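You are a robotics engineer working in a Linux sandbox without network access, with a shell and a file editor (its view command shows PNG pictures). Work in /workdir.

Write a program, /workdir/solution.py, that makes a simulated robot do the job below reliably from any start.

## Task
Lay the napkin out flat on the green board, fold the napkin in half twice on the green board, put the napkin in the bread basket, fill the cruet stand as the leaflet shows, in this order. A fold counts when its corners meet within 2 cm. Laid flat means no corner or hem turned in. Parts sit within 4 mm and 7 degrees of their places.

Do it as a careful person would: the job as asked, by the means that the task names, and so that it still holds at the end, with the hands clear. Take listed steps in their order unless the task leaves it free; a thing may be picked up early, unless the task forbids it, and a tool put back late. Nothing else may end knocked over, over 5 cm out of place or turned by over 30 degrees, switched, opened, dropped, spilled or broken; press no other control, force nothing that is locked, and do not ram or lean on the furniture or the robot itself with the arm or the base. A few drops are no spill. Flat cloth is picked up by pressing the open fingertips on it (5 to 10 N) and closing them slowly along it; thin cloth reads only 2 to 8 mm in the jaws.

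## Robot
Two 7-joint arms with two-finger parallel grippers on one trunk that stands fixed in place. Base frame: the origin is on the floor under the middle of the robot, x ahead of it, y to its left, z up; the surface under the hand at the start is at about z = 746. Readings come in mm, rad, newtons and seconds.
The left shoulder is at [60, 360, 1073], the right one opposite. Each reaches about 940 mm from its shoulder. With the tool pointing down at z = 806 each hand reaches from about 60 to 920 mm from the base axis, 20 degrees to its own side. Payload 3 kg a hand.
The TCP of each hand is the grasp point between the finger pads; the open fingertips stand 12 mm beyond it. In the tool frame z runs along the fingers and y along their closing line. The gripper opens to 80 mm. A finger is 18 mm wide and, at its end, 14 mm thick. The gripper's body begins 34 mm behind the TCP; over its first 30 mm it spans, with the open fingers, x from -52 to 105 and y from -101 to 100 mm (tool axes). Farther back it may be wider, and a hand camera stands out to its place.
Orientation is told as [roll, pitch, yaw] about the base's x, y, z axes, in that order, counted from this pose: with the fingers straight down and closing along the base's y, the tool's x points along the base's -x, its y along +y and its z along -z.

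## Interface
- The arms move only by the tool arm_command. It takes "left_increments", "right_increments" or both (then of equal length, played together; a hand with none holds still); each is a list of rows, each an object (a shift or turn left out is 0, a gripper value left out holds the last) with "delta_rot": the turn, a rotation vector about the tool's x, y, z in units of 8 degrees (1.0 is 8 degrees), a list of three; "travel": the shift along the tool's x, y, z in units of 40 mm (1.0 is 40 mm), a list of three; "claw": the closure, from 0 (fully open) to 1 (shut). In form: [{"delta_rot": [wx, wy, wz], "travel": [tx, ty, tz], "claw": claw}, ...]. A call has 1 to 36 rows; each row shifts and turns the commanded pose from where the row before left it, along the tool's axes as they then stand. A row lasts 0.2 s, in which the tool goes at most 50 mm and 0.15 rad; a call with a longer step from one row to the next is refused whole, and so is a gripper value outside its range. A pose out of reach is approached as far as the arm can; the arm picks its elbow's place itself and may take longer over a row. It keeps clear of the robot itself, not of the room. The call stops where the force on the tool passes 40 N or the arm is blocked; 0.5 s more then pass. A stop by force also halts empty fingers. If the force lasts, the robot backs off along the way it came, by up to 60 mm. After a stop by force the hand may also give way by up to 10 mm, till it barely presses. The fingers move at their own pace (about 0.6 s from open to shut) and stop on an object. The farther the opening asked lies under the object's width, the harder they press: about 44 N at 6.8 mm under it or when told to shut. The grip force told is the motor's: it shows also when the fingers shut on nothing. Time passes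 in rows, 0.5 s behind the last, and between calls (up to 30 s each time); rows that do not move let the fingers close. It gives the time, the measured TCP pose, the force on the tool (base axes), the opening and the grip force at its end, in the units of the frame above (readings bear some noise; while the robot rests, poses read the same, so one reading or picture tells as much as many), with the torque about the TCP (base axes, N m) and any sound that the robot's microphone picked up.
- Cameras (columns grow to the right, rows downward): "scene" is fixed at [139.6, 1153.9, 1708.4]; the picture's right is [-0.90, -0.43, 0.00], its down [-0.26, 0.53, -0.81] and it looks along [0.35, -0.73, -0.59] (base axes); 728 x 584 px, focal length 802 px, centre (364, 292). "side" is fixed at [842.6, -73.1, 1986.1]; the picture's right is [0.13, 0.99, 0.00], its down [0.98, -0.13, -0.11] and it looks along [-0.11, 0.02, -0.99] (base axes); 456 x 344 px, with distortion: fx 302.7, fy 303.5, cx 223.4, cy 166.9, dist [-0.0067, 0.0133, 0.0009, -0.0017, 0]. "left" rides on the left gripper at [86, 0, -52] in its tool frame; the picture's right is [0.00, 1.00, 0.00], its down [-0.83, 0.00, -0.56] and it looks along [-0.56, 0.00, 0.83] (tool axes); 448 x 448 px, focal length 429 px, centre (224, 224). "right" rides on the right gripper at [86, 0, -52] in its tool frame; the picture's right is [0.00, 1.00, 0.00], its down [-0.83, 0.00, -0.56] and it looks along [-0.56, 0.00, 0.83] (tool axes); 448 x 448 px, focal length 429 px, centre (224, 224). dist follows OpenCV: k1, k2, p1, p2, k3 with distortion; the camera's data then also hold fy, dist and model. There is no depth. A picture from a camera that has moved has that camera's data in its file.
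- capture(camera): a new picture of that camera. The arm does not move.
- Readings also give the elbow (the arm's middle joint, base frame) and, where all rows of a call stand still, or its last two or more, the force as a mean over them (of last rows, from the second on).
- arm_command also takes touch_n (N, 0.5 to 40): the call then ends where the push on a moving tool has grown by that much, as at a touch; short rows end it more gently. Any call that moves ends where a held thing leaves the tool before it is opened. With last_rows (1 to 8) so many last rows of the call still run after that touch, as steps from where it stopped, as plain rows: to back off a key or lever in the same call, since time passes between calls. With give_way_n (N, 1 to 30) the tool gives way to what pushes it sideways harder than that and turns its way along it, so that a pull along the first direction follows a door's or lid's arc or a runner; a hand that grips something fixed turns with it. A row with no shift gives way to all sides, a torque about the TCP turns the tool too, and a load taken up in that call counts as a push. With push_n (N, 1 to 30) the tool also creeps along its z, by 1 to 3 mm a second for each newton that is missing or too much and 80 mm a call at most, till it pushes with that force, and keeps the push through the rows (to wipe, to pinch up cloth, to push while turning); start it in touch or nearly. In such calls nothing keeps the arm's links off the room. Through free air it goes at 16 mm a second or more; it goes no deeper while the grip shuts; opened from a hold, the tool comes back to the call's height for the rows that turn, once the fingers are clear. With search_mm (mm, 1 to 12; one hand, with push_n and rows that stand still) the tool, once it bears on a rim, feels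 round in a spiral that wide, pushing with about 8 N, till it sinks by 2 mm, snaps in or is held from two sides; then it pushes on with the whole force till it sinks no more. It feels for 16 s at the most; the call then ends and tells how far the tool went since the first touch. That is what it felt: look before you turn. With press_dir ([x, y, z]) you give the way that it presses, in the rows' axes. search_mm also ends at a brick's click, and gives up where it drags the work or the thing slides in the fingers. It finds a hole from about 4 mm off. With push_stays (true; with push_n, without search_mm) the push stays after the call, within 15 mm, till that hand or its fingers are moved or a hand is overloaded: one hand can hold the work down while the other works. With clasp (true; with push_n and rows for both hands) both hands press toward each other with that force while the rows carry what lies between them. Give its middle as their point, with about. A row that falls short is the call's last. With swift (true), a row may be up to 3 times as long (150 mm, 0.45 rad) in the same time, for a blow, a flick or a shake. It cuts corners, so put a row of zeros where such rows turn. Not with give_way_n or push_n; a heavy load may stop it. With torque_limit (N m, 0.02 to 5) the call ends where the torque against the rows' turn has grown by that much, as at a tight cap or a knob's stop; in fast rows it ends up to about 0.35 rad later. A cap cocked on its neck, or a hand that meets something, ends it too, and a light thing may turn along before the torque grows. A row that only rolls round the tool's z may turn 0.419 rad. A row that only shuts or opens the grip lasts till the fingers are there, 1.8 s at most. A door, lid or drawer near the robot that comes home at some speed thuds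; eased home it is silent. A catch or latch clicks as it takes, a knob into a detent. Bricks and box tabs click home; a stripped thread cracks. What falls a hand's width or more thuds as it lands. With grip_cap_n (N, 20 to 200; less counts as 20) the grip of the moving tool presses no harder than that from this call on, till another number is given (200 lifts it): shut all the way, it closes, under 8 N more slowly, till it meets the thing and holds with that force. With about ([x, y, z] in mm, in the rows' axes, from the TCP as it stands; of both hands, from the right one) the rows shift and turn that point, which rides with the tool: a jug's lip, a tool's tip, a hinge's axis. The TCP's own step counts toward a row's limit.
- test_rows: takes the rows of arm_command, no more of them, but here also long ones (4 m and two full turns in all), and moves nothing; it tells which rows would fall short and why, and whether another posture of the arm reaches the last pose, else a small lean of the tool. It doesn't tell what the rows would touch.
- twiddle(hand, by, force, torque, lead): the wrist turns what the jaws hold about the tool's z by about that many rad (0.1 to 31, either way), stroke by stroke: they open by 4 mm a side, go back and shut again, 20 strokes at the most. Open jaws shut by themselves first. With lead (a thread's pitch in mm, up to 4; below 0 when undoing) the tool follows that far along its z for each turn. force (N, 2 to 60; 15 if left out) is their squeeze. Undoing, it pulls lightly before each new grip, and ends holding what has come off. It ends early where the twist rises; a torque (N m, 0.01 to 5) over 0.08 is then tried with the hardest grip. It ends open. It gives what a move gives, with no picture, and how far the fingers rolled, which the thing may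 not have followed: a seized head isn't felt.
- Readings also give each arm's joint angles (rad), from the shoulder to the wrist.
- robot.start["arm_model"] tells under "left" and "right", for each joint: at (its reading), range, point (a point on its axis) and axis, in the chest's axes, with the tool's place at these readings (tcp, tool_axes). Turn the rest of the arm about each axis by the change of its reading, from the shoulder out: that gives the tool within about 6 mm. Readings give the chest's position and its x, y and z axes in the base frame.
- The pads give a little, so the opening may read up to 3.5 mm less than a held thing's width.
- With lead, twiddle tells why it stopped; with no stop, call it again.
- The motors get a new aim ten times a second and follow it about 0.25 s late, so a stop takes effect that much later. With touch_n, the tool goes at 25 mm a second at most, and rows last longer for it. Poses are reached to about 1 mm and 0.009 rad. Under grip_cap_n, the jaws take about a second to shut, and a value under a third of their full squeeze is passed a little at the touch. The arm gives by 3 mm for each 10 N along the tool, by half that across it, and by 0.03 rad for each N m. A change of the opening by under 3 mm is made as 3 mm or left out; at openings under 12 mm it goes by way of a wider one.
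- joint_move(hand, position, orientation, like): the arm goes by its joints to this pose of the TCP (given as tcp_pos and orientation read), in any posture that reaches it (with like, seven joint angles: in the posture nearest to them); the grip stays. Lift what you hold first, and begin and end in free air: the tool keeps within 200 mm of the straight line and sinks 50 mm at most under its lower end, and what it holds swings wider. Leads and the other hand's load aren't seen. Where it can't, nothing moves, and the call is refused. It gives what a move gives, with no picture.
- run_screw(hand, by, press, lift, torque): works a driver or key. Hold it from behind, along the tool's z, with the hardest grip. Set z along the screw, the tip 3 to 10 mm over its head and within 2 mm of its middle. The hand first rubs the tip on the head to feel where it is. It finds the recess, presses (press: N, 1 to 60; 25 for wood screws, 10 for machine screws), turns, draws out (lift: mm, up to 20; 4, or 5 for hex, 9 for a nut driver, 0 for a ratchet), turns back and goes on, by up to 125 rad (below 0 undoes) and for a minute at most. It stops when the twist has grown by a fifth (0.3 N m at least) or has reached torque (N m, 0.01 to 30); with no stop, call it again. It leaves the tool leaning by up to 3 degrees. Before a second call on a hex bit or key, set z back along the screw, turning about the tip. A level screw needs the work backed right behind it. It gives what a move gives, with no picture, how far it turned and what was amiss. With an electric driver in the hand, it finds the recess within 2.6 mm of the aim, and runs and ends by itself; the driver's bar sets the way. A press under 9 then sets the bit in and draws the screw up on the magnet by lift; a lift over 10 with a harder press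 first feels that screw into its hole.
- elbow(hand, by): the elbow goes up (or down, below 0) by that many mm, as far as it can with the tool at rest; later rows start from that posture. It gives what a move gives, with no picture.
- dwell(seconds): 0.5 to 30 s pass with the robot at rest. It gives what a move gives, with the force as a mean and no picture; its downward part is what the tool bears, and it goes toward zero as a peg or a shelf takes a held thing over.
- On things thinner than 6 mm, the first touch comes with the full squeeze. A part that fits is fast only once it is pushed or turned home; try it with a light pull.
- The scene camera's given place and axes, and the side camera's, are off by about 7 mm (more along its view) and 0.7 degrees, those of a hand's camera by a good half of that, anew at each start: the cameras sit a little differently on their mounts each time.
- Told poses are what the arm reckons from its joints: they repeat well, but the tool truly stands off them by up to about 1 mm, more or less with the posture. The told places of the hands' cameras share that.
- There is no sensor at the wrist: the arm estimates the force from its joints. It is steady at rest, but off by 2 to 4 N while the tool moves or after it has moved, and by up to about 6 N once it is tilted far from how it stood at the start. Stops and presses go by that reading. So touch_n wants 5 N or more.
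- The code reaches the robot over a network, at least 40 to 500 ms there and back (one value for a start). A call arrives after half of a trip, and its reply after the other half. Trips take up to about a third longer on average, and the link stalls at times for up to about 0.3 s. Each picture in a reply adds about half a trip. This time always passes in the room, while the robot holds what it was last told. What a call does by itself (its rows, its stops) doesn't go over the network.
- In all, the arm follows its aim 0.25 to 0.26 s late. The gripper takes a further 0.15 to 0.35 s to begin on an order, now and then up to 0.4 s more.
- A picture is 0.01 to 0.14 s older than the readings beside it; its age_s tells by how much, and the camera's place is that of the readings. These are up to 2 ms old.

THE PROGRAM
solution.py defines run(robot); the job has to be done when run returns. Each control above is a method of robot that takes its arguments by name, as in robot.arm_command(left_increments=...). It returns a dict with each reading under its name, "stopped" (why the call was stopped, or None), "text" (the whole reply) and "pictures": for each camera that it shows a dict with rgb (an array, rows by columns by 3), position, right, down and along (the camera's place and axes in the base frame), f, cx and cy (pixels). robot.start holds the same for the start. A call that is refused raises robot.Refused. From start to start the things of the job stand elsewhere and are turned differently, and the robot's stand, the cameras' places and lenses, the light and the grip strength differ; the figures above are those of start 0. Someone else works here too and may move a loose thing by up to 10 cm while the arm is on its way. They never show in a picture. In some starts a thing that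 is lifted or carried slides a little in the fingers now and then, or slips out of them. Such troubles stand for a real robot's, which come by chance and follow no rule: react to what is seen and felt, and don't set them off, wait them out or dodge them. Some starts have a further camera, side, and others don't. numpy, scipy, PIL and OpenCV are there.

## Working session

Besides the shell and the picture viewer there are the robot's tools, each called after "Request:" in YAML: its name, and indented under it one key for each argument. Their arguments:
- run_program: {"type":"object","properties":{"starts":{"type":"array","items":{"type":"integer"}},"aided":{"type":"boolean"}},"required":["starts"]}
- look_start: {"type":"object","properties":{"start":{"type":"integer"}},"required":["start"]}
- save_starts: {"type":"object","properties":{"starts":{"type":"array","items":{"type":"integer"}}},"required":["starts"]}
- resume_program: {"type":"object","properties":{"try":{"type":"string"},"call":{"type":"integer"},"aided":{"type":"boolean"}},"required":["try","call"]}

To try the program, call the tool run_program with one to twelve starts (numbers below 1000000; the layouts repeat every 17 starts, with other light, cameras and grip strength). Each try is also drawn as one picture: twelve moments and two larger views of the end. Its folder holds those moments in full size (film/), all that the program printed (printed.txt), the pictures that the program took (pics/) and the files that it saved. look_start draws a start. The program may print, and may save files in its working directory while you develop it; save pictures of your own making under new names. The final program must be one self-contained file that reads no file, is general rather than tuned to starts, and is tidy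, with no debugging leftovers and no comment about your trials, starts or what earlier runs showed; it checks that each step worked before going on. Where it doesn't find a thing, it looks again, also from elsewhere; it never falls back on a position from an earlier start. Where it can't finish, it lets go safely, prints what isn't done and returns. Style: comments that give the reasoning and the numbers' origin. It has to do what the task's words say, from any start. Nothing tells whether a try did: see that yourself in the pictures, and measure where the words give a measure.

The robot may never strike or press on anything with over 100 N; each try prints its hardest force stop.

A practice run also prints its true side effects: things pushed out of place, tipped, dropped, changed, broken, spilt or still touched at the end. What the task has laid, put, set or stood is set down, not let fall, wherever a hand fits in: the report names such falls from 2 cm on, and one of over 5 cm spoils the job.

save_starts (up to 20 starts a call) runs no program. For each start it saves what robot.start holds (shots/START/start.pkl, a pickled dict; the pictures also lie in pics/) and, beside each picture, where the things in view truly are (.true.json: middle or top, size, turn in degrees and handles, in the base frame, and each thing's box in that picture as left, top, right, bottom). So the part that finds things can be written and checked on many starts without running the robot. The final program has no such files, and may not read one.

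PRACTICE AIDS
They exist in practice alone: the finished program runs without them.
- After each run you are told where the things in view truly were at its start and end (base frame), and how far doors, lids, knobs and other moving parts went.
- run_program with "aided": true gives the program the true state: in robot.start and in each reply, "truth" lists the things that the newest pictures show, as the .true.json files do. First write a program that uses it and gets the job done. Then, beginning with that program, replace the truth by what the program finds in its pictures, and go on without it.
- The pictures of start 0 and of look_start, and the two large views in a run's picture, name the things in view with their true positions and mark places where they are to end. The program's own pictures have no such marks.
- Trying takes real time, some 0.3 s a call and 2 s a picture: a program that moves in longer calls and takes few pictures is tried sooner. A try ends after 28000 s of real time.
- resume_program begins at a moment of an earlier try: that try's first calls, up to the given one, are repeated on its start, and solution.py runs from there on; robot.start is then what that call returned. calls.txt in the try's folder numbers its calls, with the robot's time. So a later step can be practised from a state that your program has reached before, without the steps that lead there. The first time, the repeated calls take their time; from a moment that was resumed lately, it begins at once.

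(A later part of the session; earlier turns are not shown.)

View /workdir/view/a.png

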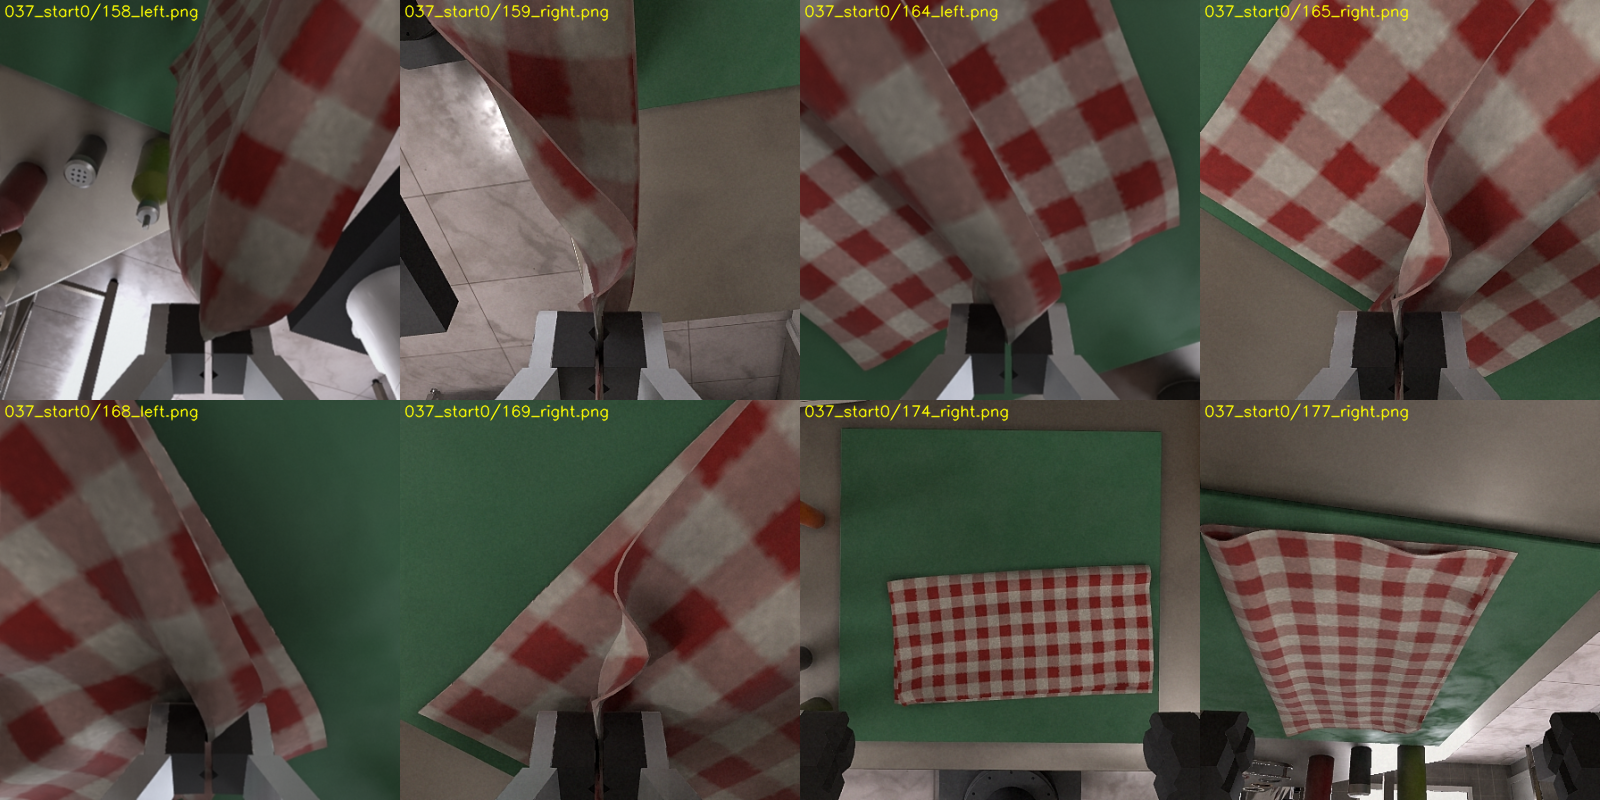

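```bash
cd /workdir && ls && ls src dev runs && cat src/a_motion.py src/b_camera.py
```

```text
__pycache__
dev
pics
runs
shots
solution.py
src
start0
view
dev:
base.py
dbg.py
exp.sh
last.sh
lib0.py
mont.py
mont2.py
pics.sh
summ.py
t1.py
tile.py
w1.py
x1.py
x2.py
x3.py
x4.py
x5.py
x6.py
x7.py
x_common.py
y1.py
y10.py
y11.py
y12.py
y13.py
y2.py
y3.py
y4.py
y5.py
y6.py
y7.py
y8.py
y9.py
y_common.py
y_pair.py
y_z.py

runs:
002_start0
003_start0
004_start0
005_start0
006_start0
007_start0
008_start0
009_start0
010_start0
011_start0
012_start1
012_start2
012_start3
012_start4
013_start0
014_start0
015_start0
016_start0
017_start0
018_start0
019_start0
020_start0
021_start0
022_start0
023_start0
024_start0
025_start0
026_start0
027_start0
028_start0
029_start0
030_start0
031_start0
032_start0
033_start0
034_start0
035_start0
036_start0
037_start0

src:
a_motion.py
b_camera.py
c_body.py
d_room.py
g_handle.py
import itertools
import math

import cv2
import numpy as np
from scipy import ndimage, optimize
from scipy.spatial.transform import Rotation

HANDS = ("left", "right")


class GiveUp(Exception):
    """A step cannot be finished."""


def unit(v):
    v = np.asarray(v, float)
    return v / max(np.linalg.norm(v), 1e-9)


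def heading(degrees):
    return np.array([math.cos(math.radians(degrees)), math.sin(math.radians(degrees))])


def bearing(v):
    return math.degrees(math.atan2(v[1], v[0]))


def wrap(degrees, period=360.0):
    return (degrees + period / 2) % period - period / 2


def norm(v):
    return float(np.linalg.norm(v))


# ----------------------------------------------------------------------------- poses
# A pose is (x, y, z, yaw, lean_x, lean_y) in mm and degrees. The tool is turned by yaw
# about the vertical and then tipped so that its fingers point along the lean vector.
# Yaw is never wrapped, so a straight blend of two poses stays inside the wrist's range.

TOOL_DOWN = np.diag([-1.0, 1.0, -1.0])


def pose(xy, z, yaw=0.0, lean=(0.0, 0.0)):
    return np.array([xy[0], xy[1], z, yaw, lean[0], lean[1]], float)


def raised(p, dz):
    return p + [0, 0, dz, 0, 0, 0]


def blend(path, at):
    """Poses between the waypoints of a path; whole numbers are the waypoints themselves."""
    return np.column_stack([np.interp(at, np.arange(len(path)), column) for column in np.transpose(path)])


def axes(p):
    """The tool's axes as columns, for one pose or for an array of poses."""
    p = np.asarray(p, float)
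    zero = np.zeros_like(p[..., 0])
    tip = Rotation.from_rotvec(np.stack([p[..., 5], -p[..., 4], zero], -1), degrees=True)
    turn = Rotation.from_rotvec(np.stack([zero, zero, p[..., 3]], -1), degrees=True)
    return (tip * turn).as_matrix() @ TOOL_DOWN


def pose_from(position, tool_axes, near_yaw):
    z = tool_axes[:, 2]
    lean = unit(z[:2]) * math.degrees(math.atan2(norm(z[:2]), -z[2]))
    turn = axes(pose((0, 0), 0, 0, lean)).T @ tool_axes
    yaw = -math.degrees(math.atan2(turn[1, 0], turn[0, 0]))
    return pose(position, position[2], near_yaw + wrap(yaw - near_yaw), lean)


class Arms:
    """Turns waypoints into rows and keeps track of where the hands were sent."""

    def __init__(self, robot):
        self.robot = robot
        self.now = robot.start
        self.aim = {}
        for hand in HANDS:
            shoulder, *_, wrist = self.now[hand + "_joint angles"]
            self.aim[hand] = pose((0, 0), 0, math.degrees(wrist - shoulder) * (1 if hand == "left" else -1))
            self.aim[hand] = self.at(hand)

    def tool_axes(self, hand):
        return Rotation.from_euler("xyz", self.now[hand + "_orientation"]).as_matrix() @ TOOL_DOWN

    def at(self, hand):
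        return pose_from(self.now[hand + "_tcp_pos"], self.tool_axes(hand), self.aim[hand][3])

    def width(self, hand):
        return self.now[hand + "_grip_width"]

    def force(self, hand):
        return np.array(self.now[hand + "_ft_force"], float)

    def send(self, rows, **options):
        self.now = self.robot.arm_command(**{h + "_increments": r for h, r in rows.items()}, **options)
        return self.now["stopped"]

    def resync(self, hand):
        """After a stop the commanded pose is unknown: the arm gives 0.3 mm per N along the tool."""
        self.aim[hand] = raised(self.at(hand), -0.3 * max(self.force(hand)[2], 0.0))

    def move(self, paths, step=45.0, opening=None, **options):
        """Play one waypoint or a list of them for each hand, in step. Returns why it stopped, or None."""
        paths = {h: np.vstack([self.aim[h], p]) for h, p in paths.items()}
        legs = np.array([np.diff(p, axis=0) for p in paths.values()])
        turn = np.abs(legs[..., 3]) + np.linalg.norm(legs[..., 4:], axis=-1)
        # A row may turn 8.6 degrees; slow moves turn more slowly too.
        cost = np.maximum(np.linalg.norm(legs[..., :3], axis=-1) / step, turn / min(8.0, 2 + step / 5)).max(0)
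        if np.all(np.abs(legs[..., [0, 1, 2, 4, 5]]) < 1e-6) and step >= 45:
            cost = turn.max(0) / 22
        stations = np.r_[0, np.cumsum(np.maximum(cost, 1e-6))]
        times = np.linspace(0, stations[-1], math.ceil(stations[-1] - 1e-9) + 1)
        tracks, rows = {}, {}
        for hand, path in paths.items():
            track = blend(path, np.interp(times, stations, np.arange(len(path))))
            frames = axes(track)
            back = frames[:-1].transpose(0, 2, 1)
            shifts = np.einsum("nij,nj->ni", back, np.diff(track[:, :3], axis=0)) / 40
            turns = Rotation.from_matrix(back @ frames[1:]).as_rotvec(degrees=True) / 8
            claw = {} if opening is None else {"claw": 1 - opening / 80}
            tracks[hand] = track
            rows[hand] = [{"travel": s.tolist(), "delta_rot": t.tolist(), **claw} for s, t in zip(shifts, turns)]
        for first in range(0, len(times) - 1, 36):
            stopped = self.send({h: r[first:first + 36] for h, r in rows.items()}, **options)
            for hand, track in tracks.items():
                self.aim[hand] = track[min(first + 36, len(times) - 1)]
                miss = self.at(hand) - self.aim[hand]
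                if norm(miss[:3]) > 12 or norm(miss[3:]) > 4:
                    stopped = stopped or f"the {hand} hand fell short by {norm(miss[:3]):.0f} mm"
            for hand in tracks:
                miss = self.at(hand) - self.aim[hand]
                if stopped or "push_n" in options:
                    self.resync(hand)
                elif norm(self.force(hand)) < 4.5 and (norm(miss[:3]) > 1.6 or norm(miss[3:]) > 0.8):
                    self.aim[hand] = self.at(hand)
            if stopped:
                return stopped
        return None

    def grip(self, hands, openings, **options):
        """Drive the jaws through a list of openings (mm) with the tools at rest."""
        stopped = self.send({h: [{"claw": 1 - w / 80} for w in openings] for h in hands}, **options)
        if stopped or "push_n" in options:
            for hand in hands:
                self.resync(hand)
        return stopped

    def wait(self, seconds):
        self.now = self.robot.dwell(seconds=seconds)


# ----------------------------------------------------------------------------- cameras

CAMERA_AT = np.array([86.0, 0.0, -52.0])    # on the hand, in tool axes
CAMERA_TILT = 34.3                          # degrees between its view and the fingers


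def camera_pose(target, distance, yaw, slant=0.0):
    """The pose that sees a point from that far, from straight above or slanted forward by some degrees."""
    p = pose((0, 0), 0, yaw, heading(yaw) * (slant - CAMERA_TILT))
    along = np.r_[heading(yaw) * math.sin(math.radians(slant)), -math.cos(math.radians(slant))]
    p[:3] = np.asarray(target, float) - along * distance - axes(p) @ CAMERA_AT
    return p


class View:
    """A picture with its pinhole camera."""

    def __init__(self, picture, tool_axes=None):
        self.rgb = np.asarray(picture["rgb"])
        self.focal = picture["f"]
        self.centre = np.array([picture["cx"], picture["cy"]]) - 0.5
        self.told_position = np.array(picture["position"], float)
        self.told_frame = np.column_stack([picture[k] for k in ("right", "down", "along")])
        self.correct(np.zeros(6))

    def correct(self, mount):
        """Apply the mount's error: a shift (mm) and a turn (degrees), both in the camera's own axes."""
        self.position = self.told_position + self.told_frame @ mount[:3]
        self.frame = self.told_frame @ Rotation.from_rotvec(mount[3:], degrees=True).as_matrix()

    def project(self, points):
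        local = (np.asarray(points, float) - self.position) @ self.frame
        return local[..., :2] / np.maximum(local[..., 2:], 1e-3) * self.focal + self.centre

    def rays(self, pixels):
        flat = (np.asarray(pixels, float) - self.centre) / self.focal
        return np.concatenate([flat, np.ones_like(flat[..., :1])], -1) @ self.frame.T

    def on_level(self, pixels, z):
        rays = self.rays(pixels)
        return (self.position + rays * ((z - self.position[2]) / np.minimum(rays[..., 2:], -1e-3)))[..., :2]
```

```bash
cd /workdir && cat src/c_body.py src/d_room.py src/g_handle.py
```

```text
# ----------------------------------------------------------------------------- reach and clearance

SHOULDER = {"left": np.array([60.0, 360.0, 1073.0]), "right": np.array([60.0, -360.0, 1073.0])}
ARM_SPAN = 719.0        # shoulder to wrist centre with the arm straight, from the arm model
WRIST_BACK = 207.0      # the wrist centre lies this far behind the TCP ...
WRIST_ASIDE = 88.0      # ... and this far off the tool's axis, toward the shoulder
# Joint 7 turns from -209 to 119 degrees (mirrored on the right); 15 degrees are kept in hand.
YAW_RANGE = {"left": (-194.0, 104.0), "right": (-104.0, 194.0)}


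def wrist_centres(hand, poses):
    z = axes(poses)[..., 2]
    on_axis = poses[..., :3] - WRIST_BACK * z
    home = SHOULDER[hand] - on_axis
    home -= z * (home * z).sum(-1, keepdims=True)
    return on_axis + WRIST_ASIDE * home / np.linalg.norm(home, axis=-1, keepdims=True)


def reach_left(hand, poses):
    """How many mm of reach are to spare at each pose; negative where the wrist cannot turn that far."""
    poses = np.asarray(poses, float)
    arm = wrist_centres(hand, poses) - SHOULDER[hand]
    turn = poses[..., 3] - np.degrees(np.arctan2(arm[..., 1], arm[..., 0]))
    low, high = YAW_RANGE[hand]
    spare = ARM_SPAN - np.linalg.norm(arm, axis=-1)
    return np.where((turn < low) | (turn > high), -100.0, spare)


def box_points(x, y, z, pitch):
    """Points on the faces of a box given by its three ranges."""
    ticks = [np.linspace(a, b, max(2, math.ceil(abs(b - a) / pitch) + 1)) for a, b in (x, y, z)]
    grid = np.stack(np.meshgrid(*ticks, indexing="ij"), -1)
    inner = np.zeros(grid.shape[:3], bool)
    inner[1:-1, 1:-1, 1:-1] = True
    return grid[~inner]


def finger_points(opening):
    """The pads are 18 x 14 mm; toward the body the fingers bend outward by 12 mm."""
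    half = opening / 2
    finger = np.vstack([box_points((-9, 9), (half, half + 14), (-6, 12), 6),
                        box_points((-10, 10), (half + 10, half + 20), (-15, -15), 6),
                        box_points((-11, 11), (half + 12, half + 26), (-34, -24), 8)])
    return np.vstack([finger, finger * [1, -1, 1]])


def body_points():
    """The gripper behind the fingers, as measured in pictures of one hand taken by the other."""
    around = np.array([heading(a) for a in range(0, 360, 20)])
    parts = [box_points((-20, 20), (-102, 102), (-62, -34), 10),
             box_points((-27, 27), (-102, 102), (-122, -76), 16),
             box_points((-52, -25), (-16, 16), (-90, -54), 10),
             box_points((76, 110), (-16, 16), (-93, -58), 11)]
    parts += [box_points((x, x), (-8, 8), (-122 + 0.45 * x, -106 + 0.45 * x), 16) for x in range(30, 80, 10)]
    parts += [np.column_stack([around * radius, np.full(len(around), z)])
              for radius, z in ((46, -120), (90, -125), (90, -155), (46, -190), (60, -230), (60, -300))]
    return np.vstack(parts)


BODY = body_points()


def hand_points(poses, points):
    poses = np.asarray(poses, float)
    return poses[..., None, :3] + points @ np.swapaxes(axes(poses), -1, -2)


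def arm_points(hand, p):
    """A coarse outline of hand, wrist and forearm, as centres and radii of balls."""
    tool = np.array([[0, y, z] for y in (-75, -25, 25, 75) for z in (-55, -95)] +
                    [[0, 0, -5], [93, 0, -75], [-35, 0, -72], [0, 0, -150], [0, 0, -210], [0, 0, -260]], float)
    radii = [33] * 8 + [30, 25, 25, 85, 55, 55] + [85, 70, 70]
    wrist = wrist_centres(hand, p)
    elbow = (wrist + SHOULDER[hand]) / 2 + [0, 0, 180]
    forearm = [wrist + (elbow - wrist) * k for k in (0, 0.3, 0.6)]
    return np.vstack([hand_points(p, tool), forearm]), np.array(radii, float)


def gap_between_arms(left, right):
    (a, ra), (b, rb) = arm_points("left", left), arm_points("right", right)
    return float((np.linalg.norm(a[:, None] - b[None], axis=-1) - ra[:, None] - rb[None]).min())


# ----------------------------------------------------------------------------- obstacles and paths

BOARD_Z = 746.0             # the top of the board, as the task gives it
TABLE_Z = BOARD_Z - 6       # the board is 6 mm thick
REST = {"left": pose((400, 430), 1100), "right": pose((400, -430), 1100)}


def rotation(degrees):
    return np.column_stack([heading(degrees), heading(degrees + 90)])


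def outside(*excess):
    """Signed distance from a solid, given by how far each of its bounds is passed."""
    return np.sqrt(sum(np.maximum(e, 0) ** 2 for e in excess)) + np.minimum(np.maximum.reduce(excess), 0)


class Block:
    """An upright box that stands on the table."""

    def __init__(self, centre, yaw, half, top):
        self.centre, self.yaw, self.half, self.top = np.array(centre, float), yaw, np.array(half, float), top

    def local(self, points):
        return (np.asarray(points, float)[..., :2] - self.centre) @ rotation(self.yaw)

    def world(self, local):
        return self.centre + np.asarray(local, float) @ rotation(self.yaw).T

    def corners(self):
        return self.world(self.half * [[1, 1], [-1, 1], [-1, -1], [1, -1]])

    def distance(self, points):
        beyond = np.abs(self.local(points)) - self.half
        return outside(beyond[..., 0], beyond[..., 1], points[..., 2] - self.top)


class Post:
    """An upright cylinder that stands on the table."""

    def __init__(self, centre, radius, top):
        self.centre, self.radius, self.top = np.array(centre, float), radius, top

    def distance(self, points):
        return outside(np.linalg.norm(points[..., :2] - self.centre, axis=-1) - self.radius, points[..., 2] - self.top)


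class LeafletZone:
    """The leaflet, 265 mm high, leans back by 27 degrees from a foot behind the board's far left half."""

    def __init__(self, board):
        self.board = board

    def distance(self, points):
        ahead, aside = np.moveaxis(self.board.local(points), -1, 0)
        face = (self.board.half[0] - ahead) * math.cos(0.44) + (points[..., 2] - TABLE_Z) * math.sin(0.44)
        return outside(face, -40 - aside, points[..., 2] - (TABLE_Z + 270))


class Planner(Arms):
    """Arms that find their way round what stands on the table, and round each other."""

    def __init__(self, robot):
        super().__init__(robot)
        self.obstacles = []

    def clearance(self, poses, opening, obstacles=None):
        """The least gap between the hand and the room, for each pose. Fingertips may touch the table."""
        points = hand_points(poses, np.vstack([BODY, finger_points(opening)]))
        gap = points[..., :len(BODY), 2].min(-1) - BOARD_Z
        for obstacle in self.obstacles if obstacles is None else obstacles:
            gap = np.minimum(gap, obstacle.distance(points).min(-1))
        return gap

    def passable(self, paths, opening):
        tracks = {}
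        for hand in HANDS:
            path = np.vstack([self.aim[hand], *paths.get(hand, [])])
            tracks[hand] = blend(path, np.linspace(0, len(path) - 1, 43))
            if hand in paths:
                gap = self.clearance(tracks[hand], max(opening or 0, self.width(hand)))
                reach = reach_left(hand, tracks[hand])
                if gap.min() < min(15, gap[0] - 1, gap[-1] - 1) or reach.min() < min(5, reach[0] - 1, reach[-1] - 1):
                    return False
        gap = [gap_between_arms(*pair) for pair in zip(tracks["left"][::3], tracks["right"][::3])]
        return min(gap) >= min(20, gap[0] - 1, max(gap[-1] - 1, 0))

    def route(self, goals, opening):
        """The lowest clear way to the goals: straight, or up, across and down, drawn in if the reach is short."""
        ways = [{hand: [goal] for hand, goal in goals.items()}]
        for pull, height in itertools.product((0.0, 0.12, 0.3), (850, 920, 990, 1060, 1130)):
            ways.append({})
            for hand, goal in goals.items():
                ends = [raised(p, max(0.0, height - p[2])) for p in (self.aim[hand], goal)]
                for end in ends:
                    end[:2] += pull * (REST[hand][:2] - end[:2])
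                ways[-1][hand] = ends + [goal]
        return next((way for way in ways if self.passable(way, opening)), None)

    def go(self, goals, opening=None, step=45.0):
        """Travel through free air. A hand that is in the way goes to its rest first."""
        way = self.route(goals, opening)
        if way is None:
            for hand in sorted(HANDS, key=lambda h: h in goals):
                aside = self.route({hand: REST[hand]}, None)
                if way is None and aside is not None and not self.move(aside, step):
                    way = self.route(goals, opening)
        return "no clear way" if way is None else self.move(way, step, opening)


# ----------------------------------------------------------------------------- handling cloth

PINCH_OPENING = 44.0    # a shorter span of flat cloth does not buckle: the fingers just slide over it
PINCH_OVERLAP = 7.0     # the outer fingertip (14 mm thick) stands half on the cloth
FINGERTIP = 13.5        # the TCP's height when the fingertips rest on one layer


def backed(p, distance):
    """The pose drawn back along its own fingers."""
    return p - np.r_[axes(p)[:, 2] * distance, 0, 0, 0]


class Pinch:
    """Where and how a hand takes the cloth: `inward` points from the outer finger to the inner one."""

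    def __init__(self, p, inward, cost):
        self.pose, self.inward, self.cost = p, inward, cost


class Cloth:
    """The moves that take, carry and lay down cloth."""

    def __init__(self, arms, board):
        self.arms, self.board = arms, board

    def surface(self, xy):
        return BOARD_Z if np.all(np.abs(self.board.local(xy)) < self.board.half) else TABLE_Z

    def feasible(self, hand, poses, opening):
        good = reach_left(hand, poses) > 10
        if good.any():
            good[good] = self.arms.clearance(poses[good], opening) > 6
        return good

    def pinches(self, hand, spots, opening=PINCH_OPENING):
        """All ways to pinch at one of the spots (edge point, inward direction, cost), the best first."""
        found = []
        for edge, inward, cost in spots:
            xy = edge + inward * (PINCH_OVERLAP + opening / 2)
            for half_turns, lean in itertools.product((-2, -1, 0, 1), (0, 8, -8, 16, -16, 24, -24, 32, -32)):
                yaw = wrap(bearing(inward) - 90, 180) + 180 * half_turns
                p = pose(xy, self.surface(xy) + FINGERTIP, yaw, heading(yaw) * lean)
                found.append(Pinch(p, inward, cost + 1.5 * abs(lean)))
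        good = self.feasible(hand, np.array([f.pose for f in found]), opening)
        return sorted(itertools.compress(found, good), key=lambda f: f.cost)

    def holds(self, hand, xy, z, yaw, lean=(0.0, 0.0), opening=PINCH_OPENING):
        """Poses (with their costs) that hold the cloth at a point, as near as can be to a wanted attitude."""
        turns = (0, 12, -12, 25, -25, 40, -40, 60, -60, 90, -90)
        leans = [(0, 0)] + [heading(a) * k for k in (11, 22, 33) for a in range(0, 360, 45)]
        found = [(0.5 * abs(t) + norm(extra), pose(xy, z, yaw + t, np.add(lean, extra))) for t in turns for extra in leans]
        good = self.feasible(hand, np.array([p for _, p in found]), opening)
        return sorted(itertools.compress(found, good), key=lambda f: f[0])

    def take(self, pinches, opening=PINCH_OPENING, share=1.0):
        """Press the fingertips on and close them. The tools follow, so that the inner fingers stay put."""
        arms = self.arms
        if (arms.go({h: backed(p.pose, 50) for h, p in pinches.items()}, opening) or
                arms.move({h: backed(p.pose, 3) for h, p in pinches.items()}, step=20)):
            return False
        arms.grip(pinches, [opening] * 9, push_n=10, give_way_n=1, grip_cap_n=20)
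        rows = {}
        for hand, pinch in pinches.items():
            follow = (axes(pinch.pose).T @ np.r_[pinch.inward, 0] * share * opening / 2 / 10 / 40).tolist()
            closing = [{"claw": 1 - w / 80, "travel": follow} for w in np.linspace(opening, 0, 11)[1:]]
            rows[hand] = closing + [{"claw": 1.0}] * 2
        arms.send(rows, push_n=9)
        for hand in pinches:
            arms.resync(hand)
        return all(self.holding(hand) for hand in pinches)

    def holding(self, hand):
        return 0.5 < self.arms.width(hand) < 20
```

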